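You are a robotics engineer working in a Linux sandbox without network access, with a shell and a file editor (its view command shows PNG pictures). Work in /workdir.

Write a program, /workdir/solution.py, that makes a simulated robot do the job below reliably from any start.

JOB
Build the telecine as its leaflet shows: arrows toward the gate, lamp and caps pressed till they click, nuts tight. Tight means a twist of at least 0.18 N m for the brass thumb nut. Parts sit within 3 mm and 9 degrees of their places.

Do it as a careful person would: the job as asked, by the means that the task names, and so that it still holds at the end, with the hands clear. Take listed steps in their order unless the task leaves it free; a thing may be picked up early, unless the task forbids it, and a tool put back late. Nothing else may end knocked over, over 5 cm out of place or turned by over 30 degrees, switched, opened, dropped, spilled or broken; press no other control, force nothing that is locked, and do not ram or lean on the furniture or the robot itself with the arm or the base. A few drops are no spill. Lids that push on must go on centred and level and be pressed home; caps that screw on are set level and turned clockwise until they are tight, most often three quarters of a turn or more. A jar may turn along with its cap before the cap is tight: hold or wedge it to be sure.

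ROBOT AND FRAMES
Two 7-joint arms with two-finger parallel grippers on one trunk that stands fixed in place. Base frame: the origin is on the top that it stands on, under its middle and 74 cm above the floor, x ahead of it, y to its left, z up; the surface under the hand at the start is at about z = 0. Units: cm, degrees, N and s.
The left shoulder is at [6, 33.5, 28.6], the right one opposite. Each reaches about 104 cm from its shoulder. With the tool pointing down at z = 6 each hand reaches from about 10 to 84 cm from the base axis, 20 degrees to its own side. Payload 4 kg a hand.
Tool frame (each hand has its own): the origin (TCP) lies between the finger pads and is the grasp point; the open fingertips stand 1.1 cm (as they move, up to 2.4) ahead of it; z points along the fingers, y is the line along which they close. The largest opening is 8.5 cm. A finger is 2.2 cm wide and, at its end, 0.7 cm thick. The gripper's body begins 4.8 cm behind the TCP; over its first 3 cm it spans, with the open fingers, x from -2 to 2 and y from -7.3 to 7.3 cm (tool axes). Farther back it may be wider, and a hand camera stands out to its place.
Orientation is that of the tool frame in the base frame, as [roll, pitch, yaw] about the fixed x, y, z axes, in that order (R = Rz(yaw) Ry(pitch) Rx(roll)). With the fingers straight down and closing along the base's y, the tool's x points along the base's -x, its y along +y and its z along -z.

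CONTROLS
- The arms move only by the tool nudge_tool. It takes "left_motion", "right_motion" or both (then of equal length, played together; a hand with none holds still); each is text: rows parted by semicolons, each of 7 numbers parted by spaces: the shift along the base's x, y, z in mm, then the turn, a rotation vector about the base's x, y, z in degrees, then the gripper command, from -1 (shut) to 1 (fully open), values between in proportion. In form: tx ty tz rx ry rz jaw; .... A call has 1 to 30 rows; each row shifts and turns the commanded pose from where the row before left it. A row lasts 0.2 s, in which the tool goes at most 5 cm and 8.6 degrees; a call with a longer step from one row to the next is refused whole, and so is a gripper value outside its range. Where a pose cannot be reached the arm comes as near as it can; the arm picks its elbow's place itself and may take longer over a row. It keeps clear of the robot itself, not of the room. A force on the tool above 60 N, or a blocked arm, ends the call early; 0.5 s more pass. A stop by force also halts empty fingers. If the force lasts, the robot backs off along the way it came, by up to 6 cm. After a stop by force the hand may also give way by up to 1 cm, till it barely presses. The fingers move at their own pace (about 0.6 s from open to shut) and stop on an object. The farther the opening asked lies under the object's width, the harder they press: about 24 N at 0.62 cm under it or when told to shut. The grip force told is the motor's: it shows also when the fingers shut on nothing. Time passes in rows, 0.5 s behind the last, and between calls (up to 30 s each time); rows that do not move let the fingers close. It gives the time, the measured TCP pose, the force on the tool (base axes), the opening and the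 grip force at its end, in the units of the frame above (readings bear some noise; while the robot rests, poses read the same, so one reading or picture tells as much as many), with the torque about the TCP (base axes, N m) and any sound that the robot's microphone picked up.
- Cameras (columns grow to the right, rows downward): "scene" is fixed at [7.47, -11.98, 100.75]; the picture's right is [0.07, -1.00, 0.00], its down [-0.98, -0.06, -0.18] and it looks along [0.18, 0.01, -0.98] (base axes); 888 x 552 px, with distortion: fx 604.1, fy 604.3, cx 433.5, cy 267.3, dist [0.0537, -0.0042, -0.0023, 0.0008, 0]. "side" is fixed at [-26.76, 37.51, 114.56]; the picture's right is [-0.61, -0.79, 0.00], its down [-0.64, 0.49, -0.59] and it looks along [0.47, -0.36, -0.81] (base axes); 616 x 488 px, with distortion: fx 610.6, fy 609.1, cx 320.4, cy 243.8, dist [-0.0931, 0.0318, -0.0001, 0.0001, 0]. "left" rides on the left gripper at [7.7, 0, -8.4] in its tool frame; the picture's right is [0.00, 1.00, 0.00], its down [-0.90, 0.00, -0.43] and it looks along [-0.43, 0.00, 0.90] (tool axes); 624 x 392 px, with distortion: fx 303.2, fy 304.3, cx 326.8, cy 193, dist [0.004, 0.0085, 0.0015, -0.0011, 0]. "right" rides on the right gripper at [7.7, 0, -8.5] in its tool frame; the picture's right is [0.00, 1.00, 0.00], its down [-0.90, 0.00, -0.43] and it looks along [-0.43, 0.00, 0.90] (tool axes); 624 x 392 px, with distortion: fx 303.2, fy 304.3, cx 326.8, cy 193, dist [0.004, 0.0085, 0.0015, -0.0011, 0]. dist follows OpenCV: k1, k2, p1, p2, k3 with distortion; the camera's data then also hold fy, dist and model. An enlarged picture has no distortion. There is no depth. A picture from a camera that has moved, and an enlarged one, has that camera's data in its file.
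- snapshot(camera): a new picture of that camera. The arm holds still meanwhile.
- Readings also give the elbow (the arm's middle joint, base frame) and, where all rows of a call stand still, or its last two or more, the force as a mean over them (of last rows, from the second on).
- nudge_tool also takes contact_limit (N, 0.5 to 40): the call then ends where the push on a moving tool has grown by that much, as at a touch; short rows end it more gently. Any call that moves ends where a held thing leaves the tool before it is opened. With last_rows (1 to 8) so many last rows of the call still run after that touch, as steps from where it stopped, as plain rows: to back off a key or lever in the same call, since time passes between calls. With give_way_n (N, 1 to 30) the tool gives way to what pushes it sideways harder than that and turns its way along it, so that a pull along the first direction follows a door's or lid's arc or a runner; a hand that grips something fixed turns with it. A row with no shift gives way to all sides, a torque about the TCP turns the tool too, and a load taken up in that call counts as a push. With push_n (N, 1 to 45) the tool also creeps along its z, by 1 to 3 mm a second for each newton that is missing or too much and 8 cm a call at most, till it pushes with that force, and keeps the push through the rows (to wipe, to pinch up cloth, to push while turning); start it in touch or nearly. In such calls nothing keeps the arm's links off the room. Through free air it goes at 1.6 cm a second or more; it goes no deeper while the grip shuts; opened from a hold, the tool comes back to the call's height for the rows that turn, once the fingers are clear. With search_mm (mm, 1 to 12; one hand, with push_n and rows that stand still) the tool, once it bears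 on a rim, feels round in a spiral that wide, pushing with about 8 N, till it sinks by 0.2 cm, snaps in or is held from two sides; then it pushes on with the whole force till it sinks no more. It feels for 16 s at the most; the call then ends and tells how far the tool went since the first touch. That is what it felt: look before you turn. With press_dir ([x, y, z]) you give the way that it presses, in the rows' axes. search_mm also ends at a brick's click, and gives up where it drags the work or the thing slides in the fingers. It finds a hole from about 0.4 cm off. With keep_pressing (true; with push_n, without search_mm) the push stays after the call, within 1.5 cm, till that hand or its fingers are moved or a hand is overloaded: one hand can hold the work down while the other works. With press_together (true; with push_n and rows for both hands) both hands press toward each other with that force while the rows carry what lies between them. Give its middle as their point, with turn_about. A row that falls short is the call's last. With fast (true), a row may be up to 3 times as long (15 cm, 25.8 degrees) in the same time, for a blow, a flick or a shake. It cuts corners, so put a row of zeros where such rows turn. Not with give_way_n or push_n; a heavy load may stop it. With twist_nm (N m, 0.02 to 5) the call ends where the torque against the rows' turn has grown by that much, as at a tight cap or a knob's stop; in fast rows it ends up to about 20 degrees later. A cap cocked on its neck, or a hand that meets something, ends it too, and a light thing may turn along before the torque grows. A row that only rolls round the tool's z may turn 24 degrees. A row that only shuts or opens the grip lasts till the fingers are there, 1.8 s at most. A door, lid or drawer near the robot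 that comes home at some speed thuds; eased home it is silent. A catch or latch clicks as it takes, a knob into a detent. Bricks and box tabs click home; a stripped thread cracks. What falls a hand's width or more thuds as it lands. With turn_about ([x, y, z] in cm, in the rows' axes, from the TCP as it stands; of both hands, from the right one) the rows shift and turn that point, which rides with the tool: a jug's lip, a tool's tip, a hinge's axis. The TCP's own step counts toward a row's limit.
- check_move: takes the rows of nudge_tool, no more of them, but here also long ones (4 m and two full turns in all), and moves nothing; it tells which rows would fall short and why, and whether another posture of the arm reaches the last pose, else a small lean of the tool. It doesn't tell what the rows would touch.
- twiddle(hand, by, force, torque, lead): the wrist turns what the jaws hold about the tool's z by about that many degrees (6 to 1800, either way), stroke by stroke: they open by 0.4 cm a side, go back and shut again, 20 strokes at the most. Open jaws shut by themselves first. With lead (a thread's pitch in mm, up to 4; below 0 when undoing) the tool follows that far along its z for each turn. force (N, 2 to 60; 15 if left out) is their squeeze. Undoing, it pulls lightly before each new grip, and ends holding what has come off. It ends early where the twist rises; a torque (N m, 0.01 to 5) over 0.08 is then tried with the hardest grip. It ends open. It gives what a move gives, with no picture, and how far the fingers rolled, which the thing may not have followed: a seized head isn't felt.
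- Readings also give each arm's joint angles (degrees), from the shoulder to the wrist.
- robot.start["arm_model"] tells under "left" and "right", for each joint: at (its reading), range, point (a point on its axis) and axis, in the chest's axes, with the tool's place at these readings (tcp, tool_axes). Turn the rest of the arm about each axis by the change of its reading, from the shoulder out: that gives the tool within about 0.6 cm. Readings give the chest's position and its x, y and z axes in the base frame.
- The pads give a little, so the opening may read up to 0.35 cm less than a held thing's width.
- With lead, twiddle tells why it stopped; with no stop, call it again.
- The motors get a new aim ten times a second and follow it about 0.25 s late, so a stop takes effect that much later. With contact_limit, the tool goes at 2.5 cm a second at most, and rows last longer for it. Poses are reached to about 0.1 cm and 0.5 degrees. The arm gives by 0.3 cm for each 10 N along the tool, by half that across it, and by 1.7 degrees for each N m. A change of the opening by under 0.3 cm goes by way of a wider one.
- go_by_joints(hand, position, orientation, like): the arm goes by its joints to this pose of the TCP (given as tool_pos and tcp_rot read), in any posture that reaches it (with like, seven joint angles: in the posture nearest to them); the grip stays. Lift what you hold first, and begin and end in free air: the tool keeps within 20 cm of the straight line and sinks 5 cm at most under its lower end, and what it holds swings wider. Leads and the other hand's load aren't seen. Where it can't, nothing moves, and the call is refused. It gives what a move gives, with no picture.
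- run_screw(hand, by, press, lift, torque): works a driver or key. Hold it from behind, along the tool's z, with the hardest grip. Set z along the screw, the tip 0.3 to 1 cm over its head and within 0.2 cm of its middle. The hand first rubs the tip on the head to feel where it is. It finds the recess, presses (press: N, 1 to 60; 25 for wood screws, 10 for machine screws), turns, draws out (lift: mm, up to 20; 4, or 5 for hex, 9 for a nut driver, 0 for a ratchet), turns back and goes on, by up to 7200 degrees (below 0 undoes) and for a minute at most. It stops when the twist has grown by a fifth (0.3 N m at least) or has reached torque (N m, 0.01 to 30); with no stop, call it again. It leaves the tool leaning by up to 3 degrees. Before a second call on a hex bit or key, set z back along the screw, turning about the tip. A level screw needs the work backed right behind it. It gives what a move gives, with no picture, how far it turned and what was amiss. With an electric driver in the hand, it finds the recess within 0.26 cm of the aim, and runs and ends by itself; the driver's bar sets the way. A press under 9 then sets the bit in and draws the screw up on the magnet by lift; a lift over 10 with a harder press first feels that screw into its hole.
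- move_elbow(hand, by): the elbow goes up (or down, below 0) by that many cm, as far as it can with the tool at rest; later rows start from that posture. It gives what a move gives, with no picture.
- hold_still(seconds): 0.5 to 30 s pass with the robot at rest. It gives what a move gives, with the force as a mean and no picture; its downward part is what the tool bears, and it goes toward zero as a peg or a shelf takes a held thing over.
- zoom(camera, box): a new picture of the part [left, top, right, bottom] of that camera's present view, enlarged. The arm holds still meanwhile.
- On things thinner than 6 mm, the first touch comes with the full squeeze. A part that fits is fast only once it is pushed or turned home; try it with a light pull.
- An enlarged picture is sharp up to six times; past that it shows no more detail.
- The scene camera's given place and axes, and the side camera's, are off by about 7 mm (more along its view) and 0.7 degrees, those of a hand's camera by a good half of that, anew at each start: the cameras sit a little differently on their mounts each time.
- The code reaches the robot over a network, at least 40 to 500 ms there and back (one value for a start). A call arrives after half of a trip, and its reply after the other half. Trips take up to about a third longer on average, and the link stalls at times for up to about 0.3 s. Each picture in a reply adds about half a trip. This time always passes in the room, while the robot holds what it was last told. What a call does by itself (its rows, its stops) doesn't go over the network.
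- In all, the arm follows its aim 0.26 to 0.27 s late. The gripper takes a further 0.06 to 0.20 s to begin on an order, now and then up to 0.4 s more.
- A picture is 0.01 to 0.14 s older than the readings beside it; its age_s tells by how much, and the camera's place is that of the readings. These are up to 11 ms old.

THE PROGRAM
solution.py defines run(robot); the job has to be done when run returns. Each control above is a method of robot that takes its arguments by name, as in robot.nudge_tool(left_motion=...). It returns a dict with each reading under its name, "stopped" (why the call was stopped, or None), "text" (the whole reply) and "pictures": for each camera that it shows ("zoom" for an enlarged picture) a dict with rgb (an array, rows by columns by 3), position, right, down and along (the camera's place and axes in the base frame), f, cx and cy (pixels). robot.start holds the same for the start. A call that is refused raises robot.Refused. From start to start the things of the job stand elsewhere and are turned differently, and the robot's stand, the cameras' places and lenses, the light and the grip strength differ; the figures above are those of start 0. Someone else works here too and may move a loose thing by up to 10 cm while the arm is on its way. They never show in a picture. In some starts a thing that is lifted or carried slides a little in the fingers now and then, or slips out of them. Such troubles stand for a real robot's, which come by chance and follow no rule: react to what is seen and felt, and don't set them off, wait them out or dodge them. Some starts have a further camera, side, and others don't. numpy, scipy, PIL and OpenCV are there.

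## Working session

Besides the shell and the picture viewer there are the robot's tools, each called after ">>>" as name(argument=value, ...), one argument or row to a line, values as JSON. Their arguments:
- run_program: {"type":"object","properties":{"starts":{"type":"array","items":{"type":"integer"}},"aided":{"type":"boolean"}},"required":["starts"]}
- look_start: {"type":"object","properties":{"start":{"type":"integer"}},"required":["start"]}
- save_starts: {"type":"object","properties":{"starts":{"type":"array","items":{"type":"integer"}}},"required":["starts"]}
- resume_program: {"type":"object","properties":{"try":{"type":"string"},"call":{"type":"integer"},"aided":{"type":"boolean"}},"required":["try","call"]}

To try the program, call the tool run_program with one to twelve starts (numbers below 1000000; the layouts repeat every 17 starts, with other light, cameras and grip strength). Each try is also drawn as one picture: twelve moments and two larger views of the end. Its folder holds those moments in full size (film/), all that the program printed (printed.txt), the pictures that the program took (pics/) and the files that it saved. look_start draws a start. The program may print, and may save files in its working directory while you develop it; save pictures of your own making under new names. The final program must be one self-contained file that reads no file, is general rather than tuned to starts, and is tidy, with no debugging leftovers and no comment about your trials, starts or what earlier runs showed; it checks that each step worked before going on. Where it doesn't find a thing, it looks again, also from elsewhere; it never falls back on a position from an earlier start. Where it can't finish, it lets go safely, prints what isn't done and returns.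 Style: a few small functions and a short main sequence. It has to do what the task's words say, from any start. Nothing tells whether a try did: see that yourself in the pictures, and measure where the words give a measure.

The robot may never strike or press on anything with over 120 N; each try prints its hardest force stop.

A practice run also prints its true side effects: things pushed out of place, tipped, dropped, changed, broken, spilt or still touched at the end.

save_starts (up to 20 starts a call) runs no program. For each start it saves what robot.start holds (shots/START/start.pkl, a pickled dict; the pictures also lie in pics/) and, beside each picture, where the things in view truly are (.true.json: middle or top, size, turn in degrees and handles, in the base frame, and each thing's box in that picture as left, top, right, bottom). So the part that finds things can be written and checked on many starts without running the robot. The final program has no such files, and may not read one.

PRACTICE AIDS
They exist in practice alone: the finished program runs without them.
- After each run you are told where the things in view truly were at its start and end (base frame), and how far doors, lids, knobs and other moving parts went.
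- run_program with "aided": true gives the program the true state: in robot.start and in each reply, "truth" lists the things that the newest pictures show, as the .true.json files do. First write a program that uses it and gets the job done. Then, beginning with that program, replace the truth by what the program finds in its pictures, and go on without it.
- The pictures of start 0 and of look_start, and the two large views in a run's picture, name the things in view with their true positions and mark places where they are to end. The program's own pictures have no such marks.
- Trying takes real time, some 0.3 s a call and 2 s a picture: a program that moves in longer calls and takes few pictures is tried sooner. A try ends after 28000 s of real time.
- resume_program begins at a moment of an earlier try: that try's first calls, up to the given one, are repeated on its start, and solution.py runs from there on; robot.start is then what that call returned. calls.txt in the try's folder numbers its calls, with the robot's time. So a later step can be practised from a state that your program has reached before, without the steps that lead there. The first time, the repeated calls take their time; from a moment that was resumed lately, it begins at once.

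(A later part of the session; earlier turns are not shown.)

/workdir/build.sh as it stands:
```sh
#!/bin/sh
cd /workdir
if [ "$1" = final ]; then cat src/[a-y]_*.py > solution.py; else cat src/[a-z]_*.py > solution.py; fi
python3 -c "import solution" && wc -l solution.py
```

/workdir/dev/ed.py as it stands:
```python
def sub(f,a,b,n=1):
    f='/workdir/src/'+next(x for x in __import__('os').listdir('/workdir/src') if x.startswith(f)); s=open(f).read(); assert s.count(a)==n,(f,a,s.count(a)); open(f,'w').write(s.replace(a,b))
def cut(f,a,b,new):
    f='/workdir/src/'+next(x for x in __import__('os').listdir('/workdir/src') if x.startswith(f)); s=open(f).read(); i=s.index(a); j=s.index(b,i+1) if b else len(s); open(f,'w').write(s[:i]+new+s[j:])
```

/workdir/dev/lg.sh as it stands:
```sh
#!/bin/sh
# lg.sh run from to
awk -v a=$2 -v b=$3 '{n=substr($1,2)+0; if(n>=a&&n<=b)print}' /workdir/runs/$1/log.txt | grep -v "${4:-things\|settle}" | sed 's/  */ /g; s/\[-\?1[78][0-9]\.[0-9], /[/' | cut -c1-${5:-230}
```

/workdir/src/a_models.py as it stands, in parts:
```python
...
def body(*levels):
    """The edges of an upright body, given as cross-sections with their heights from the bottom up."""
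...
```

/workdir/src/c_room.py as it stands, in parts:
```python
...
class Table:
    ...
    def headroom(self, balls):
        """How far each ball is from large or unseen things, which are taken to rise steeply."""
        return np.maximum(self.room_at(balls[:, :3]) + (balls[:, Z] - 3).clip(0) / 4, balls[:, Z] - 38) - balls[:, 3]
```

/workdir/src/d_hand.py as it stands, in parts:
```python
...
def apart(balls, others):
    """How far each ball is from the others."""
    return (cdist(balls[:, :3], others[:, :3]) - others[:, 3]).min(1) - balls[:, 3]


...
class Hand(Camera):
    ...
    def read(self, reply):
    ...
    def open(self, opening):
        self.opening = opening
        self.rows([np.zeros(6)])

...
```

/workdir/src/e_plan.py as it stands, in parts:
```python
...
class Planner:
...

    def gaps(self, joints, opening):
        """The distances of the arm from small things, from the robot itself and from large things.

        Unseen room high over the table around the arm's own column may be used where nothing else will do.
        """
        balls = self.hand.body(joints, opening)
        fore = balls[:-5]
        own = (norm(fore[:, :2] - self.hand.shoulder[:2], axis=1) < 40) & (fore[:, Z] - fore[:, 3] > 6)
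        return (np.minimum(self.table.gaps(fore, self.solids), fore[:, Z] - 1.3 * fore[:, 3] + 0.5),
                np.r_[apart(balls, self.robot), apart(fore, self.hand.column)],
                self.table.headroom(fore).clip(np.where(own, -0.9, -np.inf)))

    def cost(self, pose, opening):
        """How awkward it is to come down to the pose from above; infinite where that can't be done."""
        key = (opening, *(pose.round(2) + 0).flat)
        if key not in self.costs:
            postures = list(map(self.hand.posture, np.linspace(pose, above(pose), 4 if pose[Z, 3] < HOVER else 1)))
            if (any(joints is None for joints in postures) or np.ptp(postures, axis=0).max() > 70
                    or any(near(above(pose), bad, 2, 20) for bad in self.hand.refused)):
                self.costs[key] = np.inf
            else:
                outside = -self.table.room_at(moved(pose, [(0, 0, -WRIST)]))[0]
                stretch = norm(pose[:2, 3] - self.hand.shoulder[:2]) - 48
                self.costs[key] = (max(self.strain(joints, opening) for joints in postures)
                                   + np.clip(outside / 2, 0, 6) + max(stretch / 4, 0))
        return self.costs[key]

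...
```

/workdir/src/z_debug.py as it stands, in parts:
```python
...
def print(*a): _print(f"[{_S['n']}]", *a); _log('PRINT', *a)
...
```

```bash
cd /workdir && cat > dev/tmp.py <<'EOF'
exec(open('/workdir/dev/ed.py').read())
cut('e','    def gaps(self, joints, opening):','    def cost(self, pose','''    def gaps(self, joints, opening):
        """The distances of the arm from small things, from the robot itself and from large things."""
        balls = self.hand.body(joints, opening)
        fore = balls[:-5]
        return (np.minimum(self.table.gaps(fore, self.solids), fore[:, Z] - 1.3 * fore[:, 3] + 0.5),
                np.r_[apart(balls, self.robot), apart(fore, self.hand.column)], self.table.headroom(fore))

''')
EOF
python3 dev/tmp.py; ./build.sh; dev/lg.sh 016_start118 170 300 'things\|settle\|identify' 210
```

```text
1444 solution.py
[170 312] . r let_go/open [37.26, 17.21, 2.71] [50.2, -60.0] F [-0.4, -0.2, 0.4] w 3.28 0.0 
[171 313] . r lift/move [37.26, 17.06, 4.96] [50.1, -60.0] F [0.0, 0.7, -0.5] w 3.28 0.1 
[172 314] . r lift/move [39.77, 13.26, 14.82] [50.1, -60.0] F [0.1, -0.3, 0.7] w 3.28 0.1 
[174 319] . r swing/swing [34.96, -46.57, 44.99] [0.1, -115.1] F [0.0, -0.4, -0.2] w 3.28 0.0 q[-22. 1. 4. 79. -0. 100. -90.]
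[175 323] . l swing/swing [36.47, 18.49, 15.0] [-0.3, 60.1] F [0.7, -0.4, 0.2] w 5.0 0.0 q[ 25. 17. -0. 120. 1. 43. -86.]
[177 324] . l close_look/open [36.51, 18.49, 15.01] [-0.3, 60.1] F [-0.1, -0.1, 0.2] w 5.0 0.1 
[179 324] fit best_of brass thumb nut -1.1 0.55 [37.01 18.81 1.25] y-68.0 t0.0 up [0. 1. 0.] d [ 0.45 0.08 0. 0. 0. -67.99]
[179 324] fit best_of brass thumb nut -3.2 0.53 [36.55 18.61 0.7 ] y0.8 t0.0 up [ 0. 0. -1.] d [-0.01 -0.12 -0. 0. 0. 0.77]
[179 324] SEEN brass thumb nut [36.57 18.73 1.4 ] -> [36.55 18.61 0.7 ] y3.0 t0.0 [0. 0. 1.] 13.6 0.96 TRUE ([36.5, 18.7, 0.7], 119.0, 0)
[179 324] PLAN brass thumb nut left [36.55 18.61 2.71] y63.0 t0.0 -> None
[180 326] . l swing/swing [36.61, 18.57, 15.01] [-0.3, 62.9] F [-0.3, -0.5, 0.4] w 5.0 0.0 q[ 26. 17. 0. 120. 0. 43. -88.]
[182 328] . l pick_up/open [36.58, 18.6, 14.98] [-0.3, 62.9] F [-0.5, 0.3, 0.5] w 3.61 0.1 
[184 328] fit pick_up brass thumb nut 13.5 0.97 [36.57 18.67 0.7 ] y6.8 t0.0 up [0. 0. 1.] d [0.02 0.05 0. 0. 0. 3.76]
[185 334] . l pick_up/move [36.44, 18.66, 2.63] [-0.1, 66.9] F [-0.6, 0.3, 0.1] w 3.61 0.0 
[186 335] . l pick_up/open [36.45, 18.66, 2.65] [-0.1, 66.9] F [-0.3, -0.3, 0.1] w 2.57 38.6 
[187 337] . l pick_up/move [36.57, 18.54, 14.91] [-0.1, 66.9] F [-0.1, 0.2, -0.2] w 2.57 38.8 
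[188 338] . l swing/swing [36.31, 18.06, 14.86] [-0.1, 66.8] F [-0.8, 0.1, -0.9] w 2.57 39.0 q[ 27. 17. 1. 120. -0. 43. -93.]
[189 339] . l deliver/pick_up [35.99, 17.98, 14.88] [0.6, 67.3] F [0.4, -1.0, -0.7] w 4.03 0.0 heard: thud
[189 339] PRINT INJECT brass thumb nut [36. 18. 15.]
[190 340] . l pick_up/open [36.0, 17.98, 14.89] [0.6, 67.3] F [-0.2, 0.8, 0.1] w 0.0 26.4 
[190 340] PRINT Setback: the brass thumb nut has slipped out.
[191 341] . l lift/move [36.02, 17.92, 15.02] [0.6, 67.3] F [0.6, -0.2, -0.9] w 0.0 25.9 
[192 342] . l lift/move [36.01, 17.92, 14.99] [0.6, 67.3] F [-0.1, 0.2, 0.4] w 0.0 26.3 
[193 344] . l get_ready/open [36.01, 17.92, 14.99] [0.6, 67.3] F [-0.4, 0.3, 0.4] w 8.5 0.1 
[195 345] . l swing/swing [37.33, 18.33, 15.01] [0.0, 59.9] F [0.1, -0.3, 0.6] w 8.5 0.1 q[ 25. 18. -0. 118. 0. 44. -85.]
[197 347] . l close_look/open [37.31, 18.32, 14.96] [0.0, 59.9] F [0.8, 0.8, -0.1] w 5.02 0.1 
[199 347] fit best_of brass thumb nut -1.1 0.56 [37.68 18.36 1.25] y-68.5 t0.0 up [0. 1. 0.] d [ 0.44 0.08 0. -0. -0. -68.45]
[199 347] fit best_of brass thumb nut -3.1 0.53 [37.22 18.15 0.7 ] y5.4 t0.0 up [ 0. 0. -1.] d [-0.02 -0.12 -0. 0. 0. 5.39]
[199 347] SEEN brass thumb nut [37.24 18.27 1.4 ] -> [37.23 18.14 0.7 ] y9.2 t0.0 [0. 0. 1.] 13.5 0.96 TRUE ([37.1, 18.2, 0.7], 136.0, 0)
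[201 349] . l swing/swing [37.25, 18.16, 14.95] [-0.1, 59.9] F [-0.7, -0.1, -0.4] w 5.02 0.0 q[ 25. 18. -0. 118. 0. 44. -85.]
[203 350] . l close_look/open [37.26, 18.17, 14.95] [-0.1, 59.9] F [-0.5, 1.0, -0.1] w 5.02 0.1 
[205 350] fit best_of brass thumb nut -1.6 0.53 [37.66 18.36 1.25] y-62.5 t0.0 up [0. 1. 0.] d [ 0.43 0.1 0. 0. -0. -62.52]
[205 350] fit best_of brass thumb nut -3.1 0.53 [37.23 18.14 0.7 ] y6.1 t0.0 up [ 0. 0. -1.] d [-0.01 -0.12 -0. 0. -0. 6.12]
[205 350] SEEN brass thumb nut [37.24 18.26 1.4 ] -> [37.24 18.13 0.7 ] y9.0 t0.0 [0. 0. 1.] 13.5 0.96 TRUE ([37.1, 18.2, 0.7], 136.0, 0)
[205 350] PLAN brass thumb nut left [37.24 18.13 2.71] y54.0 t0.0 -> None
[206 353] . l swing/swing [37.25, 18.16, 14.94] [-0.1, 54.2] F [-0.2, 0.3, 1.1] w 5.02 0.1 q[ 24. 18. -2. 118. 1. 44. -80.]
[208 354] . l pick_up/open [37.26, 18.15, 15.05] [-0.1, 54.3] F [-0.3, 0.3, 0.6] w 3.65 0.0 
[210 354] fit pick_up brass thumb nut 13.5 0.97 [37.23 18.17 0.7 ] y12.2 t0.0 up [0. 0. 1.] d [-0. 0.03 0. 0. 0. 3.21]
[211 361] . l pick_up/move [37.32, 17.91, 2.6] [0.2, 57.2] F [-0.2, -0.4, 0.3] w 3.65 0.1 
[212 362] . l pick_up/open [37.31, 17.91, 2.69] [0.2, 57.2] F [0.7, 0.8, 1.5] w 2.63 38.4 
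[213 364] . l pick_up/move [37.22, 18.22, 15.18] [0.0, 57.3] F [0.4, 0.8, -0.4] w 2.63 38.2 
[214 364] . l swing/swing [37.26, 18.18, 15.12] [0.0, 57.2] F [-0.3, 0.0, 0.4] w 2.63 39.3 q[ 26. 18. 1. 118. -0. 44. -82.]
[215 366] . l deliver/pick_up [38.08, 17.68, 15.19] [-0.5, 52.0] F [-0.4, -0.3, 0.4] w 4.16 0.0 heard: thud
[215 366] PRINT INJECT brass thumb nut [38. 18. 15.]
[216 367] . l pick_up/open [38.07, 17.7, 15.19] [-0.5, 52.0] F [0.1, 0.1, 0.4] w 0.0 28.0 
[216 367] PRINT Setback: the brass thumb nut has slipped out.
[217 368] . l lift/move [38.07, 17.7, 15.19] [-0.5, 52.0] F [1.1, 1.0, -1.0] w 0.0 27.8 
[218 369] . l lift/move [38.07, 17.7, 15.19] [-0.5, 52.0] F [-0.3, -0.3, 0.0] w 0.0 27.8 
[219 371] . l get_ready/open [38.07, 17.7, 15.19] [-0.5, 52.0] F [0.2, -0.1, -0.1] w 8.52 0.1 
[221 374] . l swing/swing [53.2, 11.1, 14.92] [0.1, 30.1] F [0.2, -0.5, -0.7] w 8.52 0.2 q[ 25. 37. 0. 84. -0. 59. -55.]
[223 375] . l close_look/open [53.19, 11.11, 14.95] [0.0, 30.2] F [0.2, 0.2, -0.4] w 5.03 0.0 
[225 375] fit best_of brass thumb nut -0.8 0.61 [54.24 10.7 1.25] y-92.5 t0.0 up [0. 1. 0.] d [ 0.51 -0.07 0. 0. 0. -92.49]
[225 375] fit best_of brass thumb nut 19.6 0.93 [53.51 10.65 0.7 ] y-0.5 t0.0 up [ 0. 0. -1.] d [-0.21 -0.13 -0. 0. 0. -0.5 ]
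[225 375] SEEN brass thumb nut [53.73 10.77 1.4 ] -> [53.51 10.65 0.7 ] y-0.5 t0.0 [ 0. 0. -1.] 19.6 0.93 TRUE ([53.4, 10.7, 0.7], -154.0, 180)
[227 378] . l swing/swing [53.52, 10.58, 15.01] [0.0, 30.1] F [0.4, 0.3, -0.1] w 5.03 0.0 q[ 25. 37. 0. 83. -0. 59. -55.]
[229 379] . l close_look/open [53.51, 10.61, 15.0] [0.0, 30.2] F [-0.4, 0.7, 0.1] w 5.03 0.2 
[231 379] fit best_of brass thumb nut -0.9 0.63 [54.23 10.91 1.25] y-74.4 t0.0 up [0. 1. 0.] d [ 0.51 0.17 0. -0. -0. -74.39]
[231 379] fit best_of brass thumb nut 17.0 0.88 [53.49 10.63 0.7 ] y9.9 t0.0 up [ 0. 0. -1.] d [-0.23 -0.11 -0. 0. 0. 9.94]
[231 379] SEEN brass thumb nut [53.71 10.74 1.4 ] -> [53.49 10.63 0.7 ] y9.9 t0.0 [ 0. 0. -1.] 17.0 0.88 TRUE ([53.4, 10.7, 0.7], -154.0, 180)
[231 379] PLAN brass thumb nut left [52.21 11.1 2.77] y-20.1 t40.0 -> [35. 18.5 1.25] y105.0 t-60.0
[232 398] . l swing/swing [47.76, 12.68, 14.97] [-40.0, -20.1] F [-0.8, 0.3, -0.6] w 5.03 0.0 q[ 30. 21. 0. 137. -20. -19. 12.]
[234 399] . l pick_up/open [47.79, 12.73, 15.02] [-40.0, -20.0] F [0.5, 0.7, 0.6] w 3.65 0.1 
[236 399] fit pick_up brass thumb nut 23.1 0.96 [53.52 10.57 0.7 ] y9.4 t0.0 up [ 0. 0. -1.] d [ 0.03 -0.06 0. 0. 0. -0.59]
[237 406] . l pick_up/move [52.16, 11.21, 2.73] [-40.0, -20.5] F [-0.4, 0.2, 0.8] w 3.65 0.1 
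[238 407] . l pick_up/open [52.17, 11.2, 2.75] [-40.1, -20.5] F [0.2, -0.1, 1.3] w 2.6 38.6 
[239 409] . l pick_up/move [47.63, 12.76, 14.88] [-40.0, -20.5] F [0.7, -0.7, 0.2] w 2.6 38.9 
[240 416] . l swing/swing [42.44, 20.41, 15.01] [50.0, 15.3] F [-0.3, 0.1, 0.3] w 2.6 39.2 q[ 6. 54. 0. 71. -16. 102. -18.]
[242 422] . l put_down/move [36.79, 19.01, 3.27] [50.0, 15.2] F [0.1, 0.3, -0.2] w 2.6 38.6 
[243 425] . l put_down/push [36.82, 19.04, 2.61] [50.1, 15.2] F [0.4, -0.1, 2.1] w 2.6 38.7 
[244 426] . l let_go/open [36.83, 19.04, 2.52] [50.1, 15.2] F [0.3, 0.3, 0.4] w 3.43 0.1 
[245 427] . l lift/move [36.71, 19.05, 5.05] [49.9, 15.1] F [-1.0, 0.4, 0.0] w 3.43 0.1 
[246 428] . l lift/move [41.38, 20.22, 15.13] [49.8, 15.2] F [0.2, -0.6, 0.1] w 3.43 0.0 
[248 433] . l swing/swing [34.98, 18.5, 15.08] [-0.1, -15.1] F [-0.1, -0.3, -0.4] w 3.43 0.1 q[ 25. 15. -2. 122. 1. 42. -12.]
[250 434] . l close_look/open [35.0, 18.5, 14.95] [-0.1, -15.1] F [0.7, -0.5, -0.6] w 5.02 0.0 
[252 434] fit best_of brass thumb nut 13.4 0.90 [35.02 18.25 1.25] y-74.5 t0.0 up [0. 1. 0.] d [ 0.08 0.05 0. -0. -0. -74.47]
[252 434] fit best_of brass thumb nut -10.4 0.42 [34.66 18.53 0.7 ] y12.5 t0.0 up [ 0. 0. -1.] d [-0.28 0.33 -0. 0. 0. 12.5 ]
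[252 434] SEEN brass thumb nut [34.94 18.2 1.4 ] -> [35.02 18.25 1.25] y-74.5 t0.0 [0. 1. 0.] 13.4 0.90 TRUE ([34.9, 18.3, 1.3], -75.0, 90)
[252 434] PLAN brass thumb nut right [33.08 17.72 2.77] y15.5 t40.0 -> [15.5 -4. 0.7] y-15.0 t0.0
[253 449] . l swing/swing [34.96, 46.53, 44.96] [0.0, 114.9] F [0.4, -0.2, -0.4] w 5.02 0.1 q[-18. 1. 7. 79. -0. 100. -89.]
[254 455] . r swing/swing [28.51, 16.42, 14.96] [-40.0, 15.7] F [0.3, -0.7, 0.8] w 3.28 0.2 q[ 85. 35. -1. 105. 63. 44. -119.]
[256 456] . r pick_up/open [28.49, 16.41, 15.01] [-40.0, 15.6] F [0.4, -0.3, -0.3] w 3.6 0.0 
[258 456] fit pick_up brass thumb nut 6.7 0.87 [34.92 18.3 1.25] y-74.6 t0.0 up [0. 1. 0.] d [-0.1 0.05 0. -0. 0. -0.17]
[259 463] . r pick_up/move [32.99, 17.79, 2.65] [-40.0, 15.6] F [0.6, 0.2, -0.4] w 3.6 0.1 
[260 464] . r pick_up/open [32.95, 17.8, 2.59] [-40.0, 15.7] F [1.0, 1.1, 0.5] w 2.53 38.5 
[261 466] . r pick_up/move [28.37, 16.38, 15.12] [-40.0, 15.7] F [-0.4, -0.5, -0.3] w 2.53 38.7 
[262 474] . r swing/swing [17.33, 2.74, 14.97] [50.2, 75.4] F [0.1, -0.9, -1.2] w 2.53 38.9 q[ 73. 56. -1. 67. 2. 107. 1.]
[264 480] . r put_down/move [15.83, -2.84, 3.4] [50.2, 75.3] F [0.4, 0.4, -0.8] w 2.53 38.5 
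[265 483] . r put_down/push [15.77, -2.86, 2.72] [50.3, 75.3] F [-0.2, 0.2, 3.3] w 2.53 39.1 
[266 484] . r let_go/open [15.77, -2.84, 2.53] [49.9, 75.0] F [0.6, -0.9, 0.2] w 3.32 0.1 
[267 485] . r lift/move [15.78, -2.76, 4.71] [49.7, 75.0] F [0.4, -0.1, -1.2] w 3.32 0.1 
[268 486] . r lift/move [16.9, 1.53, 14.89] [49.5, 75.0] F [-0.5, 0.1, 0.5] w 3.32 0.2 
[270 492] . r swing/swing [15.45, -4.04, 15.01] [-0.1, -15.2] F [0.4, 0.6, -0.3] w 3.32 0.2 q[ 72. 13. 1. 126. -0. 41. -87.]
[272 494] . r close_look/open [15.45, -4.03, 15.01] [0.0, -15.1] F [-0.1, 0.2, -0.3] w 5.04 0.0 
[274 494] fit best_of brass thumb nut -2.8 0.53 [15.92 -4.16 1.25] y-90.2 t0.0 up [0. 1. 0.] d [ 0.32 0.01 0. -0. -0. -90.21]
[274 494] fit best_of brass thumb nut -3.4 0.53 [15.41 -4.11 0.7 ] y-0.4 t0.0 up [ 0. 0. -1.] d [-0.2 0.06 -0. 0. 0. -0.42]
[274 494] SEEN brass thumb nut [15.6 -4.17 1.4 ] -> [15.43 -4.13 0.7 ] y-1.2 t0.0 [0. 0. 1.] 13.6 0.97 TRUE ([15.4, -4.1, 0.7], 18.0, 0)
[274 494] PLAN brass thumb nut right [15.43 -4.13 2.71] y-16.2 t0.0 -> None
[275 496] . r swing/swing [15.43, -4.15, 15.01] [0.0, -16.1] F [-0.9, -0.4, 0.2] w 5.04 0.0 q[ 72. 13. 1. 126. -0. 41. -88.]
[277 498] . r pick_up/open [15.42, -4.15, 15.01] [0.0, -16.1] F [0.4, 0.5, -0.1] w 3.63 0.0 
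[279 498] fit pick_up brass thumb nut 12.7 0.97 [15.43 -4.15 0.7 ] y2.3 t0.0 up [0. 0. 1.] d [ 0.01 -0.02 0. 0. 0. 3.5 ]
[280 504] . r pick_up/move [15.51, -4.05, 2.66] [0.0, -12.7] F [-0.8, -0.1, 0.2] w 3.63 0.1 
[281 505] . r pick_up/open [15.5, -4.06, 2.75] [0.0, -12.7] F [-0.3, 1.7, 1.4] w 2.49 39.0 
[282 507] . r pick_up/move [15.22, -4.26, 15.1] [0.0, -12.7] F [0.3, 0.4, -0.7] w 0.0 29.1 q[ 72. 13. 0. 126. -0. 42. -85.] stopped in row 5 (right hand): the held thing left the tool; the commanded pose is now
[282 507] PRINT Setback: the brass thumb nut has slipped out.
[283 508] . r lift/move [15.22, -4.25, 15.09] [0.0, -12.7] F [0.3, 0.3, 0.0] w 0.0 28.8 
[284 509] . r lift/move [15.22, -4.25, 15.09] [0.0, -12.7] F [0.0, 0.6, -0.8] w 0.0 29.2 
[285 510] . r get_ready/open [15.22, -4.25, 15.09] [0.0, -12.7] F [-0.3, 0.0, 0.6] w 8.54 0.1 
[287 512] . r swing/swing [13.16, 0.95, 14.97] [0.0, 0.2] F [-0.5, 0.4, -0.2] w 8.54 0.1 q[ 77. 18. -1. 118. 0. 44. -78.]
[289 514] . r close_look/open [13.2, 0.93, 14.98] [0.0, 0.1] F [-0.2, 0.2, -0.2] w 5.03 0.0 
[291 514] fit best_of brass thumb nut -1.7 0.54 [13.53 0.79 1.25] y-130.1 t0.0 up [0. 1. 0.] d [ 0.37 -0.38 0. -0. -0. -130.07]
[291 514] fit best_of brass thumb nut 23.1 0.95 [12.91 1.19 0.7 ] y-1.4 t0.0 up [ 0. 0. -1.] d [-0.25 0.01 -0. 0. 0. -1.44]
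[291 514] SEEN brass thumb nut [13.16 1.17 1.4 ] -> [12.91 1.19 0.7 ] y-1.4 t0.0 [ 0. 0. -1.] 23.1 0.95 TRUE ([12.9, 1.2, 0.7], 23.0, 180)
[293 516] . r swing/swing [12.91, 1.13, 14.97] [0.0, 0.2] F [1.1, 0.3, -0.3] w 5.03 0.0 q[ 77. 18. -1. 118. 0. 44. -79.]
[295 517] . r close_look/open [12.93, 1.12, 14.97] [0.0, 0.1] F [0.6, -0.1, -0.5] w 5.03 0.1 
[297 517] fit best_of brass thumb nut -1.9 0.54 [13.55 0.81 1.25] y-130.1 t0.0 up [0. 1. 0.] d [ 0.35 -0.42 0. -0. 0. -130.12]
[297 517] fit best_of brass thumb nut 22.7 0.95 [12.94 1.19 0.7 ] y-0.6 t0.0 up [ 0. 0. -1.] d [-0.27 -0.04 -0. 0. 0. -0.61]
[297 517] SEEN brass thumb nut [13.2 1.23 1.4 ] -> [12.94 1.19 0.7 ] y-0.6 t0.0 [ 0. 0. -1.] 22.7 0.95 TRUE ([12.9, 1.2, 0.7], 23.0, 180)
[297 517] PLAN brass thumb nut right [14.41 1.57 2.61] y-165.6 t50.0 -> [15.5 8. 1.25] y120.0 t75.0
[298 545] . r swing/swing [19.94, 2.97, 14.98] [-49.8, -165.9] F [0.1, -0.5, 0.0] w 5.03 0.2 q[ 46. 50. -5. 81. -23. 92. 152.]
[300 547] . r pick_up/open [19.94, 2.97, 14.99] [-49.8, -165.9] F [0.2, -0.4, -0.2] w 3.63 0.1 
```

```bash
cd /workdir && cat > dev/slips.py <<'EOF'
import re,glob,sys
for f in sorted(sum((glob.glob(f'/workdir/runs/{a}*/log.txt') for a in sys.argv[1:]),[])):
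    out=[]; cur=None; kind='?'
    for l in open(f):
        m=re.search(r' PLAN (\w+)',l)
        if m: kind=m[1][:3]
        m=re.search(r'\[(\d+) (\d+)\].*pick_up/open.*?\] \[(.*?), (.*?), .* w ([\d.]+) ([\d.]+)',l)
        if m and float(m[6])>10: out.append(f'{kind}{round(float(m[4]),-1):.0f}'.replace('-0','').replace('k0','k') if abs(float(m[4]))>5 else kind); t0=int(m[2]); F=m[6]
        if 'INJECT' in l: out[-1]+='*I'
        if 'slipped out' in l and not out[-1].endswith('*I'): out[-1]+='*SLIP(%s:%ds)'%(l.split()[0][1:],int(l.split()[1][:-1])-t0)
    print(f.split('/')[-2],F,*out)
EOF
python3 dev/slips.py 015 016
```

```text
015_start11 23.7 ste ste10 bra bra red gre10 gre30 gre blu ora ora bla bla whi whi
015_start13 29.3 ste ste ste*SLIP(92:2s) ste bra bra red gre blu ora ora bla bla whi whi10
015_start3 34.7 ste ste bra bra red gre40 gre
015_start9 30.1 ste ste bra bra red gre blu ora ora10 bla bla whi whi*SLIP(557:5s) whi30 whi
016_start102 21.3 ste ste bra bra red gre blu ora ora30 ora bla bla10 whi whi
016_start103 20.3 ste ste*I ste*SLIP(77:0s) ste bra bra red*I red-10*SLIP(377:0s) red gre blu ora ora bla bla20*I bla20*SLIP(610:0s)
016_start104 24.8 ste*I ste10*SLIP(35:0s) ste10 ste ste*I ste*SLIP(138:0s) ste40 ste bra*I bra*SLIP(242:0s) bra-40*SLIP(268:15s) bra-40 bra40*I bra40*SLIP(315:0s) bra40 bra bra red gre blu10 ora20 ora bla10 bla whi whi
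016_start105 32.0 ste ste*I ste-10*SLIP(65:0s) ste*SLIP(88:1s) ste bra10*I bra*SLIP(144:0s) bra30*I bra30*SLIP(185:0s) bra-10 bra40*I bra30*SLIP(247:0s) bra30 bra30 bra bra red gre40 gre blu30 blu ora10 ora bla bla whi whi
016_start106 27.8 ste10*I ste10*SLIP(35:0s) ste ste*SLIP(108:4s) ste ste*I ste*SLIP(182:0s) ste ste ste*I ste*SLIP(292:0s) ste bra bra red gre30 gre blu-10*SLIP(585:3s) blu30 blu30 blu ora20 ora bla bla10 whi whi30 whi10
016_start107 29.6 ste10 ste30*I ste30*SLIP(65:0s) ste30 ste bra*I bra-10*SLIP(158:0s) bra40 bra30 bra bra red gre blu ora30 ora ora10*I ora10*SLIP(496:0s) ora10 bla30 bla bla whi30*I whi30*SLIP(651:0s) whi10 whi whi10
016_start108 26.0 ste ste bra*I bra-10*SLIP(117:0s) bra-30*SLIP(159:2s) bra*I bra*SLIP(187:0s) bra-10*I bra-10*SLIP(228:0s) bra-10 bra bra*SLIP(359:2s) bra red gre blu ora30 ora ora10*SLIP(688:2s) ora10 bla bla10 whi whi
016_start109 30.6 ste10*I ste10*SLIP(35:0s) ste ste bra bra red gre10 blu*I blu*SLIP(359:0s)
016_start110 40.0 ste*I ste*SLIP(46:0s) ste10 ste*I ste*SLIP(118:0s) ste ste10 bra*I bra*SLIP(216:0s) bra-40 bra-40*I bra-40*SLIP(264:0s) bra10 bra30 bra bra red gre blu ora ora bla bla whi whi
016_start112 19.0 ste ste20*I ste20*SLIP(76:0s)
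016_start114 33.8 ste10 ste*SLIP(102:4s) ste bra10 bra*I bra*SLIP(225:0s) bra red gre blu ora20*I ora20*SLIP(435:0s) ora30 ora20*I ora20*SLIP(483:0s) ora-10 ora20 ora*SLIP(578:3s) ora*I ora-10*SLIP(604:0s) ora30 ora bla20 bla whi20 whi
016_start118 39.2 ste ste bra*SLIP(119:2s) bra-40 bra-40 bra*I bra*SLIP(190:0s) bra*I bra*SLIP(216:0s) bra-40 bra-40 bra*SLIP(282:2s) bra-50 bra-50 bra-40 bra*SLIP(366:1s) bra40*SLIP(389:2s) bra-50*SLIP(415:10s) bra-50*SLIP(439:6s) bra-50 bra bra red*I red*SLIP(660:0s) red20 red10 red30 red*SLIP(753:6s) red10*I red10*SLIP(794:0s) red10 red30 red30 red-40 red gre blu ora*SLIP(1039:2s) ora ora bla bla whi whi40 whi
```

```bash
cd /workdir && dev/lg.sh 016_start118 360 470 'things\|settle\|best_of\|close_look\|lift/\|get_ready' 200 | grep -v 'swing.*w [58]\.' ; dev/lg.sh 016_start104 255 292 'things\|settle\|best_of\|close_look\|lift/\|get_ready' 200| grep -v 'swing.*w [58]\.'
```

```text
[361 687] . l pick_up/open [35.26, 18.29, 15.04] [-0.1, 57.5] F [0.2, -0.3, 1.0] w 3.64 0.0 
[363 687] fit pick_up brass thumb nut 13.5 0.97 [35.19 18.29 0.7 ] y14.8 t0.0 up [0. 0. 1.] d [-0.04 -0.01 0. 0. 0. 2.42]
[364 694] . l pick_up/move [35.06, 18.13, 2.77] [-0.1, 59.9] F [-0.6, 0.6, -0.8] w 3.64 0.2 
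[365 695] . l pick_up/open [35.06, 18.14, 2.78] [-0.1, 59.9] F [0.4, -0.4, 0.3] w 2.6 38.7 
[366 696] . l pick_up/move [35.1, 18.38, 15.15] [-0.1, 59.9] F [0.4, -0.6, 0.2] w 0.02 31.0 
[366 696] PRINT Setback: the brass thumb nut has slipped out.
[375 707] fit identify brass thumb nut 7.1 0.81 [15.98 26.39 0.7 ] y9.3 t0.0 up [0. 0. 1.]
[375 707] SEEN brass thumb nut [16.36 26.15 1.4 ] -> [15.98 26.38 0.7 ] y8.8 t0.0 [ 0. 0. -1.] 19.7 0.90 TRUE ([15.8, 26.4, 0.7], -74.0, 180)
[381 710] fit identify brass thumb nut 8.6 0.83 [16.12 26.31 0.7 ] y4.0 t0.0 up [0. 0. 1.]
[381 710] SEEN brass thumb nut [16.34 26.19 1.4 ] -> [15.99 26.38 0.7 ] y10.1 t0.0 [ 0. 0. -1.] 19.7 0.89 TRUE ([15.8, 26.4, 0.7], -74.0, 180)
[381 710] PLAN brass thumb nut left [17.11 25.6 2.77] y-34.9 t-40.0 -> [35. 18.5 1.25] y-60.0 t45.0
[384 724] . l pick_up/open [20.99, 22.9, 15.01] [39.9, -34.9] F [-0.8, -0.4, -0.6] w 3.63 0.0 
[386 724] fit pick_up brass thumb nut 23.0 0.97 [16.01 26.37 0.7 ] y9.8 t0.0 up [ 0. 0. -1.] d [ 0.02 -0.01 -0. 0. 0. -0.31]
[387 731] . l pick_up/move [17.26, 25.54, 2.75] [40.0, -34.9] F [0.0, 0.2, -0.1] w 3.63 0.1 
[388 732] . l pick_up/open [17.29, 25.53, 2.91] [40.0, -35.2] F [0.6, -0.1, 3.8] w 2.31 38.4 
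[389 734] . l pick_up/move [18.03, 25.12, 5.39] [39.8, -35.1] F [-0.8, -0.2, -0.3] w 0.02 29.1 q[ 34. 42. -1. 127. 2. 51. -1.] stopped in row 3 (left hand): the held thing left the tool; the commanded
[389 734] PRINT Setback: the brass thumb nut has slipped out.
[398 741] fit identify brass thumb nut 6.6 0.78 [15.61 26.23 0.7 ] y11.4 t0.0 up [0. 0. 1.]
[398 741] SEEN brass thumb nut [15.81 26.07 1.4 ] -> [15.48 26.32 0.7 ] y10.0 t0.0 [ 0. 0. -1.] 20.1 0.90 TRUE ([15.3, 26.4, 0.7], -88.0, 180)
[401 754] . r swing/swing [16.79, 25.58, 14.99] [10.0, -30.1] F [0.3, 0.4, -0.1] w 3.34 0.2 q[ 74. 44. -1. 70. -10. 63. -100.]
[405 755] fit identify brass thumb nut 8.6 0.85 [15.53 26.29 0.7 ] y9.3 t0.0 up [0. 0. 1.]
[405 755] SEEN brass thumb nut [15.77 26.12 1.4 ] -> [15.41 26.37 0.7 ] y-0.5 t0.0 [ 0. 0. -1.] 18.3 0.88 TRUE ([15.3, 26.4, 0.7], -88.0, 180)
[405 755] PLAN brass thumb nut right [15.4 24.85 2.61] y89.5 t50.0 -> [15.5 8. 1.25] y-60.0 t0.0
[406 772] . r swing/swing [15.38, 19.18, 15.07] [-49.9, 89.8] F [-0.2, 1.0, 0.1] w 4.98 0.0 q[ 71. 30. -1. 133. 24. -34. -8.]
[408 773] . r pick_up/open [15.35, 19.2, 14.96] [-49.9, 89.7] F [-0.3, -0.2, -0.3] w 3.59 0.0 
[410 773] fit pick_up brass thumb nut 22.9 0.95 [15.35 26.37 0.7 ] y-0.1 t0.0 up [ 0. 0. -1.] d [-0.06 0. 0. -0. -0. 0.39]
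[411 780] . r pick_up/move [15.33, 24.9, 2.56] [-49.9, 90.3] F [-0.5, 0.4, 0.4] w 3.59 0.1 
[412 781] . r pick_up/open [15.27, 24.83, 2.58] [-49.9, 90.3] F [-0.3, 0.3, 0.7] w 2.5 38.0 
[413 784] . r pick_up/move [15.35, 18.93, 15.22] [-49.9, 90.3] F [0.3, 0.3, -0.3] w 2.5 38.7 
[414 788] . r swing/swing [18.27, 15.11, 15.15] [-7.1, 50.7] F [-0.5, 0.3, -0.7] w 2.5 39.1 q[ 76. 30. -1. 98. 3. 46. -28.]
[415 791] . r swing/swing [20.57, 12.06, 13.67] [27.4, 32.9] F [0.1, -1.4, -0.4] w 0.0 30.0 q[ 63. 49. -0. 70. -13. 86. -27.] stopped (right hand): the held thing left the tool; the commanded pose is 
[415 791] PRINT Setback: the brass thumb nut has slipped out.
[424 799] fit identify brass thumb nut 11.7 0.92 [ 7.18 11.04 0.7 ] y-0.2 t0.0 up [0. 0. 1.]
[424 799] SEEN brass thumb nut [ 7.33 11.21 1.4 ] -> [ 7.12 10.94 0.7 ] y10.7 t0.0 [ 0. 0. -1.] 21.4 0.92 TRUE ([7.1, 10.9, 0.7], -149.0, 180)
[430 803] fit identify brass thumb nut 13.1 0.97 [ 7.14 11.02 0.7 ] y-0.6 t0.0 up [0. 0. 1.]
[430 803] SEEN brass thumb nut [ 7.22 11.15 1.4 ] -> [ 7.09 10.93 0.7 ] y9.5 t0.0 [ 0. 0. -1.] 21.4 0.92 TRUE ([7.1, 10.9, 0.7], -149.0, 180)
[430 803] PLAN brass thumb nut right [ 8.47 11.56 2.61] y-155.5 t50.0 -> [15.5 8. 1.25] y120.0 t75.0
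[433 827] . r pick_up/open [13.64, 13.92, 15.06] [-50.2, -155.5] F [-0.4, 0.8, -0.2] w 3.65 0.0 
[435 827] fit pick_up brass thumb nut 22.3 0.94 [ 7.08 10.91 0.7 ] y9.7 t0.0 up [ 0. 0. -1.] d [-0.02 -0.02 0. 0. 0. 0.18]
[436 834] . r pick_up/move [8.47, 11.41, 2.53] [-50.3, -155.0] F [0.1, 0.3, -0.7] w 3.65 0.1 
[437 835] . r pick_up/open [8.5, 11.44, 2.58] [-49.8, -154.9] F [0.2, 1.0, 2.6] w 2.53 39.1 
[438 837] . r pick_up/move [13.7, 13.79, 14.96] [-50.0, -155.1] F [-0.1, -0.2, -0.3] w 2.53 39.4 
[439 841] . r swing/swing [16.22, 13.06, 14.88] [-21.4, 151.4] F [0.7, 1.2, 0.6] w 0.01 28.5 q[ 60. 32. -5. 100. -25. 50. 103.] heard: thud stopped (right hand): the held thing left the tool; the comm
[439 841] PRINT Setback: the brass thumb nut has slipped out.
[448 848] fit identify brass thumb nut -6.2 0.43 [15.33 11.02 0.7 ] y-0.8 t0.0 up [0. 0. 1.]
[448 848] SEEN brass thumb nut [15.68 10.98 1.4 ] -> [15.58 10.95 1.25] y95.0 t0.0 [0. 1. 0.] 13.1 0.88 TRUE ([15.6, 11.0, 1.3], -85.0, 90)
[454 852] fit identify brass thumb nut -6.1 0.41 [15.33 11.01 0.7 ] y-1.1 t0.0 up [0. 0. 1.]
[454 852] SEEN brass thumb nut [15.68 10.98 1.4 ] -> [15.58 10.95 1.25] y95.0 t0.0 [0. 1. 0.] 13.2 0.88 TRUE ([15.6, 11.0, 1.3], -85.0, 90)
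[454 852] PLAN brass thumb nut right [17.74 11.14 2.61] y-175.0 t50.0 -> [45.5 0.5 0.7] y15.0 t0.0
[457 866] . r pick_up/open [23.44, 11.62, 15.03] [-50.0, -175.2] F [-1.2, 0.1, -1.5] w 3.6 0.0 
[459 866] fit pick_up brass thumb nut 10.0 0.94 [15.58 10.97 1.25] y94.8 t0.0 up [0. 1. 0.] d [ 0. 0.02 0. 0. 0. -0.19]
[460 873] . r pick_up/move [17.8, 11.11, 2.88] [-49.9, -175.3] F [0.2, 0.5, 0.6] w 3.6 0.1 q[ 52. 64. -1. 75. -34. 81. 151.] stopped in row 6 (right hand): the force on the tool changed by as much as 
[461 874] . r pick_up/open [17.82, 11.13, 2.87] [-49.8, -174.8] F [0.6, -0.8, 4.6] w 2.6 38.7 
[462 876] . r pick_up/move [23.4, 11.66, 14.86] [-50.1, -174.8] F [-0.1, -0.4, -0.8] w 2.6 38.8 
[463 880] . r swing/swing [33.61, 9.16, 14.85] [-145.7, -4.2, 146.9] F [0.0, -0.4, -0.4] w 2.6 38.8 q[ 55. 62. 1. 41. -3. 110. 93.]
[464 883] . r swing/swing [43.87, 6.54, 14.95] [40.0, 105.3] F [0.0, 0.2, -0.5] w 2.6 38.6 q[ 61. 62. 0. 45. 27. 102. 43.]
[466 889] . r put_down/move [45.07, 2.16, 3.35] [40.0, 105.4] F [0.5, 0.0, -0.5] w 2.6 39.0 
[467 892] . r put_down/push [45.08, 2.19, 2.88] [40.2, 105.3] F [0.0, -0.3, 2.0] w 2.6 38.9 
[468 893] . r let_go/open [45.25, 2.21, 2.83] [40.1, 105.3] F [3.2, 0.1, 3.3] w 3.45 0.2 
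[257 386] fit identify brass thumb nut 13.8 0.97 [17.16 5.37 0.7 ] y9.8 t0.0 up [0. 0. 1.]
[257 386] SEEN brass thumb nut [17.3 5.42 1.4 ] -> [17.09 5.33 0.7 ] y-0.9 t0.0 [ 0. 0. -1.] 20.3 0.91 TRUE ([17.1, 5.3, 0.7], 134.0, 180)
[257 386] PLAN brass thumb nut right [18.45 5.3 2.77] y179.1 t40.0 -> [21.5 9.5 1.25] y90.0 t90.0
[258 410] . r swing/swing [23.13, 5.22, 15.03] [-40.2, 179.0] F [-0.6, -0.4, -0.8] w 4.99 0.1 q[ 43. 44. -5. 86. -26. 80. 144.]
[260 412] . r pick_up/open [23.13, 5.22, 15.02] [-40.2, 179.0] F [-0.6, -0.6, 0.0] w 3.6 0.0 
[262 412] fit pick_up brass thumb nut 20.9 0.93 [17.03 5.31 0.7 ] y-0.8 t0.0 up [ 0. 0. -1.] d [-0.06 -0.01 0. -0. 0. 0.14]
[263 418] . r pick_up/move [18.39, 5.21, 2.66] [-40.2, 179.0] F [-0.1, -0.1, 0.5] w 3.6 0.1 
[264 419] . r pick_up/open [18.4, 5.22, 2.71] [-40.2, 179.1] F [0.3, 0.1, 1.1] w 2.62 25.1 
[265 421] . r pick_up/move [23.06, 5.15, 15.1] [-39.9, 179.2] F [0.3, 0.2, 0.4] w 2.62 25.1 
[266 432] . r swing/swing [26.88, 4.05, 15.01] [49.7, -45.0] F [-0.6, 0.2, -1.1] w 2.62 25.1 q[ 29. 38. 1. 110. -55. 65. -34.]
[268 434] . r put_down/move [25.94, 4.97, 11.84] [49.7, -45.0] F [-0.3, 0.0, -0.9] w 0.0 20.2 q[ 30. 42. 0. 111. -58. 61. -30.] heard: thud stopped in row 2 (right hand): the held thing left the tool;
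[268 434] PRINT Setback: the brass thumb nut has slipped out.
[277 443] fit identify brass thumb nut 13.7 0.97 [25.61 21.26 0.7 ] y-0.7 t0.0 up [0. 0. 1.]
[277 443] SEEN brass thumb nut [25.74 21.3 1.4 ] -> [25.55 21.23 0.7 ] y0.8 t0.0 [ 0. 0. -1.] 17.0 0.88 TRUE ([25.5, 21.2, 0.7], -4.0, 180)
[283 446] fit identify brass thumb nut 13.8 0.97 [25.6 21.3 0.7] y-0.3 t0.0 up [0. 0. 1.]
[283 446] SEEN brass thumb nut [25.75 21.35 1.4 ] -> [25.53 21.25 0.7 ] y10.8 t0.0 [ 0. 0. -1.] 16.8 0.88 TRUE ([25.5, 21.2, 0.7], -4.0, 180)
[283 446] PLAN brass thumb nut right [26.42 20.22 2.77] y130.8 t40.0 -> [20. 3.5 1.25] y-90.0 t30.0
[286 468] . r pick_up/open [29.47, 16.62, 14.98] [-39.8, 130.8] F [-0.7, 0.3, 0.5] w 3.61 0.1 
[288 468] fit pick_up brass thumb nut 23.4 0.97 [25.53 21.22 0.7 ] y9.6 t0.0 up [ 0. 0. -1.] d [-0. -0.03 0. 0. 0. -1.29]
[289 474] . r pick_up/move [26.45, 20.13, 2.64] [-39.8, 129.3] F [0.3, 0.1, 0.6] w 3.61 0.0 
[290 475] . r pick_up/open [26.44, 20.17, 2.64] [-39.8, 129.4] F [-0.4, 0.4, 0.3] w 2.59 24.7 
[291 477] . r pick_up/move [29.51, 16.6, 15.09] [-39.8, 129.4] F [0.2, 0.2, -0.1] w 2.59 24.9 
[291 477] PRINT Setback: the right hand cannot set the brass thumb nut down as it holds it.
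[292 480] . r swing/swing [25.91, 5.1, 15.01] [-39.7, -165.4] F [0.0, -0.2, 0.4] w 2.59 24.7 q[ 46. 50. -4. 74. -18. 91. 151.]
```

```bash
cd /workdir && dev/lg.sh 016_start108 440 505 'settle\|best_of\|close_look\|lift/\|get_ready' 260 | grep -v 'swing.*w [58]\.' | awk 'NR<8||NR>28'; dev/lg.sh 016_start108 136 150 'things\|best_of' 240
```

```text
[441 1032] . l tighten/open [18.11, -4.27, 15.02] [-0.1, -165.0] F [0.4, -0.7, -0.1] w 3.65 0.2 
[442 1035] . l tighten/move [17.98, -4.29, 10.05] [-0.1, -165.0] F [0.1, -0.3, 0.4] w 3.65 0.1 
[444 1088] . l tighten/twiddle [18.12, -4.31, 9.6] [0.5, -129.9] F [0.1, 0.4, -0.8] w 3.94 0.1 q[ 54. 32. -25. 113. 21. 40. 38.] fingers rolled: 502.0 strokes: 6 stopped: the twist at the wrist rose to the torque asked for
[445 1089] . l tighten/move [17.97, -4.19, 15.08] [0.4, -129.9] F [1.1, -0.3, 0.0] w 3.94 0.1 
[445 1089] DONE brass thumb nut (6.3, -1.8, 7.6, 0)
[446 1089] things pla(22,18,4.2) pla(34,-3,2.6) pla(34,9,2.8) red(23,21,1.9) ora(16,-35,4.0) ora(8,-23,4.1) gre(16,-19,3.1) blu(38,-15,2.6) pla(27,-28,1.9) pla(24,-22,1.8)
[447 1092] . l swing/swing [22.63, 20.56, 14.99] [-0.2, -74.8] F [0.2, 0.7, -0.5] w 3.94 0.0 q[ 34. 2. -3. 140. 0. 38. 38.]
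[475 1111] fit identify red film gate 20.5 0.97 [22.41 20.24 2. ] y153.6 t0.0 up [0. 0. 1.]
[475 1111] SEEN red film gate [22.35 20.76 1.4 ] -> [22.41 20.24 2. ] y153.6 t0.0 [0. 0. 1.] 20.5 0.97 TRUE ([22.4, 20.2, 2.0], -117.0, 0)
[475 1111] PRINT Setback: no hand can take the red film gate.
[476 1111] things pla(22,18,4.2) red!(22,20,1.4) ora(16,-35,4.0) ora(8,-23,3.9) gre(16,-19,3.1) blu(38,-15,2.6) pla(34,-3,2.6) pla(34,9,2.6) pla(27,-28,2.0) pla(24,-22,1.8) pla(23,39,6.2)
[480 1116] things pla(22,18,4.2) ora(16,-35,4.0) ora(8,-23,3.9) gre(16,-19,3.1) blu(38,-15,2.6) pla(34,-3,2.6) pla(34,9,2.6) pla(27,-28,2.0) pla(24,-22,1.8) red(22,21,2.4) pla(14,39,5.4)
[481 1116] fit identify red film gate 20.5 0.97 [22.4 20.24 2. ] y153.6 t0.0 up [0. 0. 1.]
[481 1116] SEEN red film gate [22.35 20.76 1.4 ] -> [22.4 20.24 2. ] y153.6 t0.0 [0. 0. 1.] 20.5 0.97 TRUE ([22.4, 20.2, 2.0], -117.0, 0)
[481 1116] PRINT Setback: no hand can take the red film gate.
[482 1116] things pla(22,18,4.2) red!(22,20,1.4) ora(16,-35,4.0) ora(8,-23,3.9) gre(16,-19,3.1) blu(38,-15,2.6) pla(34,-3,2.6) pla(34,9,2.6) pla(27,-28,2.0) pla(24,-22,1.8) pla(23,39,6.0)
[486 1120] things pla(22,18,4.2) ora(16,-35,4.0) ora(8,-23,3.9) gre(16,-19,3.1) blu(38,-15,2.6) pla(34,-3,2.6) pla(34,9,2.6) pla(27,-28,2.0) pla(24,-22,1.8) red(22,21,2.4) pla(14,39,5.4)
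[487 1120] fit identify red film gate 20.2 0.97 [22.39 20.26 2. ] y152.9 t0.0 up [0. 0. 1.]
[487 1120] SEEN red film gate [22.35 20.76 1.4 ] -> [22.39 20.26 2. ] y152.9 t0.0 [0. 0. 1.] 20.2 0.97 TRUE ([22.4, 20.2, 2.0], -117.0, 0)
[487 1120] PRINT Setback: no hand can take the red film gate.
[488 1120] things pla(22,18,4.2) red!(22,20,1.4) ora(16,-35,4.0) ora(8,-23,3.9) gre(16,-19,3.1) blu(38,-15,2.6) pla(34,-3,2.6) pla(34,9,2.6) pla(27,-28,2.0) pla(24,-22,1.8) pla(23,39,6.0)
[492 1125] things pla(22,18,4.2) ora(16,-35,4.0) ora(8,-23,3.9) gre(16,-19,3.1) blu(38,-15,2.6) pla(34,-3,2.6) pla(34,9,2.6) pla(27,-28,2.0) pla(24,-22,1.8) red(22,21,2.4) pla(14,39,5.4)
[493 1125] fit identify red film gate 20.5 0.97 [22.4 20.25 2. ] y153.7 t0.0 up [0. 0. 1.]
[493 1125] SEEN red film gate [22.37 20.79 1.4 ] -> [22.4 20.25 2. ] y153.7 t0.0 [0. 0. 1.] 20.5 0.97 TRUE ([22.4, 20.2, 2.0], -117.0, 0)
[493 1125] PRINT Setback: no hand can take the red film gate.
[494 1125] things red!(22,20,1.4) ora(16,-35,4.0) ora(8,-23,3.9) gre(16,-19,3.1) blu(38,-15,2.6) pla(34,-3,2.6) pla(34,9,2.6) pla(27,-28,1.9) pla(24,-22,1.8) pla(23,39,6.1) pla(21,18,1.1)
[498 1130] things ora(16,-35,4.0) ora(8,-23,3.9) gre(16,-19,3.1) blu(38,-15,2.6) pla(34,-3,2.6) pla(34,9,2.6) pla(27,-28,1.9) pla(24,-22,1.8) pla(21,18,1.1) red(22,21,2.4) pla(14,39,5.4)
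[499 1130] fit identify red film gate 20.4 0.97 [22.4 20.25 2. ] y153.7 t0.0 up [0. 0. 1.]
[499 1130] SEEN red film gate [22.37 20.79 1.4 ] -> [22.4 20.25 2. ] y153.7 t0.0 [0. 0. 1.] 20.4 0.97 TRUE ([22.4, 20.2, 2.0], -117.0, 0)
[499 1130] PLAN red film gate right [22.4 20.25 4.3 ] y63.7 t0.0 -> None
[501 1141] . r swing/swing [28.66, -13.14, 30.03] [-1.8, -25.1] F [-0.1, 0.2, 0.9] w 3.36 0.1 q[ 21. 1. -22. 107. 3. 72. -69.]
[502 1145] . r swing/swing [22.37, 20.23, 15.0] [0.0, 63.7] F [0.0, -0.4, 0.6] w 3.36 0.1 q[72. 41. -1. 76. 0. 63. -9.]
[504 1146] . r pick_up/open [22.38, 20.22, 15.0] [-0.1, 63.7] F [0.5, 0.1, 0.2] w 2.56 0.1 
[136 216] . l swing/swing [19.87, -5.16, 20.0] [0.1, -110.8] F [0.7, 1.6, -0.3] w 8.5 0.0 q[ 68. 20. -2. 103. 1. 57. 40.]
[138 219] . l swing/swing [20.5, 8.9, 20.03] [-0.1, -65.6] F [0.1, -0.1, 0.3] w 8.5 0.0 q[ 60. 5. 2. 124. 0. 51. 7.]
[140 223] . l swing/swing [19.93, -5.12, 19.98] [0.2, -20.5] F [0.6, 0.5, 0.3] w 8.5 0.0 q[ 71. 20. 1. 103. -0. 57. -49.]
[142 226] . l swing/swing [20.21, 1.94, 20.03] [0.0, 24.4] F [0.9, -0.4, -0.3] w 8.5 0.1 q[ 67. 12. 2. 114. -1. 53. -89.]
[143 226] deck 1 [20.38 1.93 0. ] y-92.0 t0.0 0.33 
[143 226] deck 1 [20.38 1.93 0. ] y-92.0 t0.0 0.33 
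[143 226] deck 1 [20.12 2.14 0. ] y-92.2 t0.0 0.37 
[143 226] deck 1 [20.12 2.14 0. ] y-92.2 t0.0 0.37 
[143 226] deck 1 [20.38 1.93 0. ] y-92.0 t0.0 0.33 
[143 226] deck 1 [20.12 2.14 0. ] y-92.2 t0.0 0.37 
[143 226] deck 1 [19.82 2.06 0. ] y-92.2 t0.0 0.37 
[143 226] deck 1 [19.9 1.66 0. ] y-92.6 t0.0 0.36 
[143 226] deck 5 [20.16 1.95 0. ] y-92.3 t0.0 0.76 [ 0.05 -0.13 -0.75 -0.06 0.02 0.14]
[143 226] PRINT Setback: the left arm found no way.
[145 231] . l swing/swing [10.41, 11.73, 15.05] [-0.1, 15.1] F [-0.4, -0.7, -0.3] w 8.5 0.0 q[ 74. 3. -5. 138. 1. 39. -94.]
[147 233] . l close_look/open [10.44, 11.71, 15.04] [-0.1, 15.2] F [-0.4, -1.0, 0.0] w 5.05 0.2 
[149 233] fit identify brass thumb nut -5.0 0.45 [10.16 11.54 0.7 ] y1.8 t0.0 up [0. 0. 1.]
[149 233] SEEN brass thumb nut [10.08 11.66 1.4 ] -> [10.44 11.78 1.25] y-53.6 t0.0 [0. 1. 0.] 14.7 0.92 TRUE ([10.5, 11.7, 1.3], 126.0, 90)
[149 233] PLAN brass thumb nut left [ 9.11 12.19 3.2 ] y52.5 t25.7 -> [33.5 23. 1.25] y0.0 t-30.0
[150 242] . l swing/swing [10.44, 11.68, 29.99] [-0.1, 15.2] F [0.6, -0.1, -0.3] w 5.05 0.0 q[ 75. -11. -2. 118. -0. 74. -92.]
```

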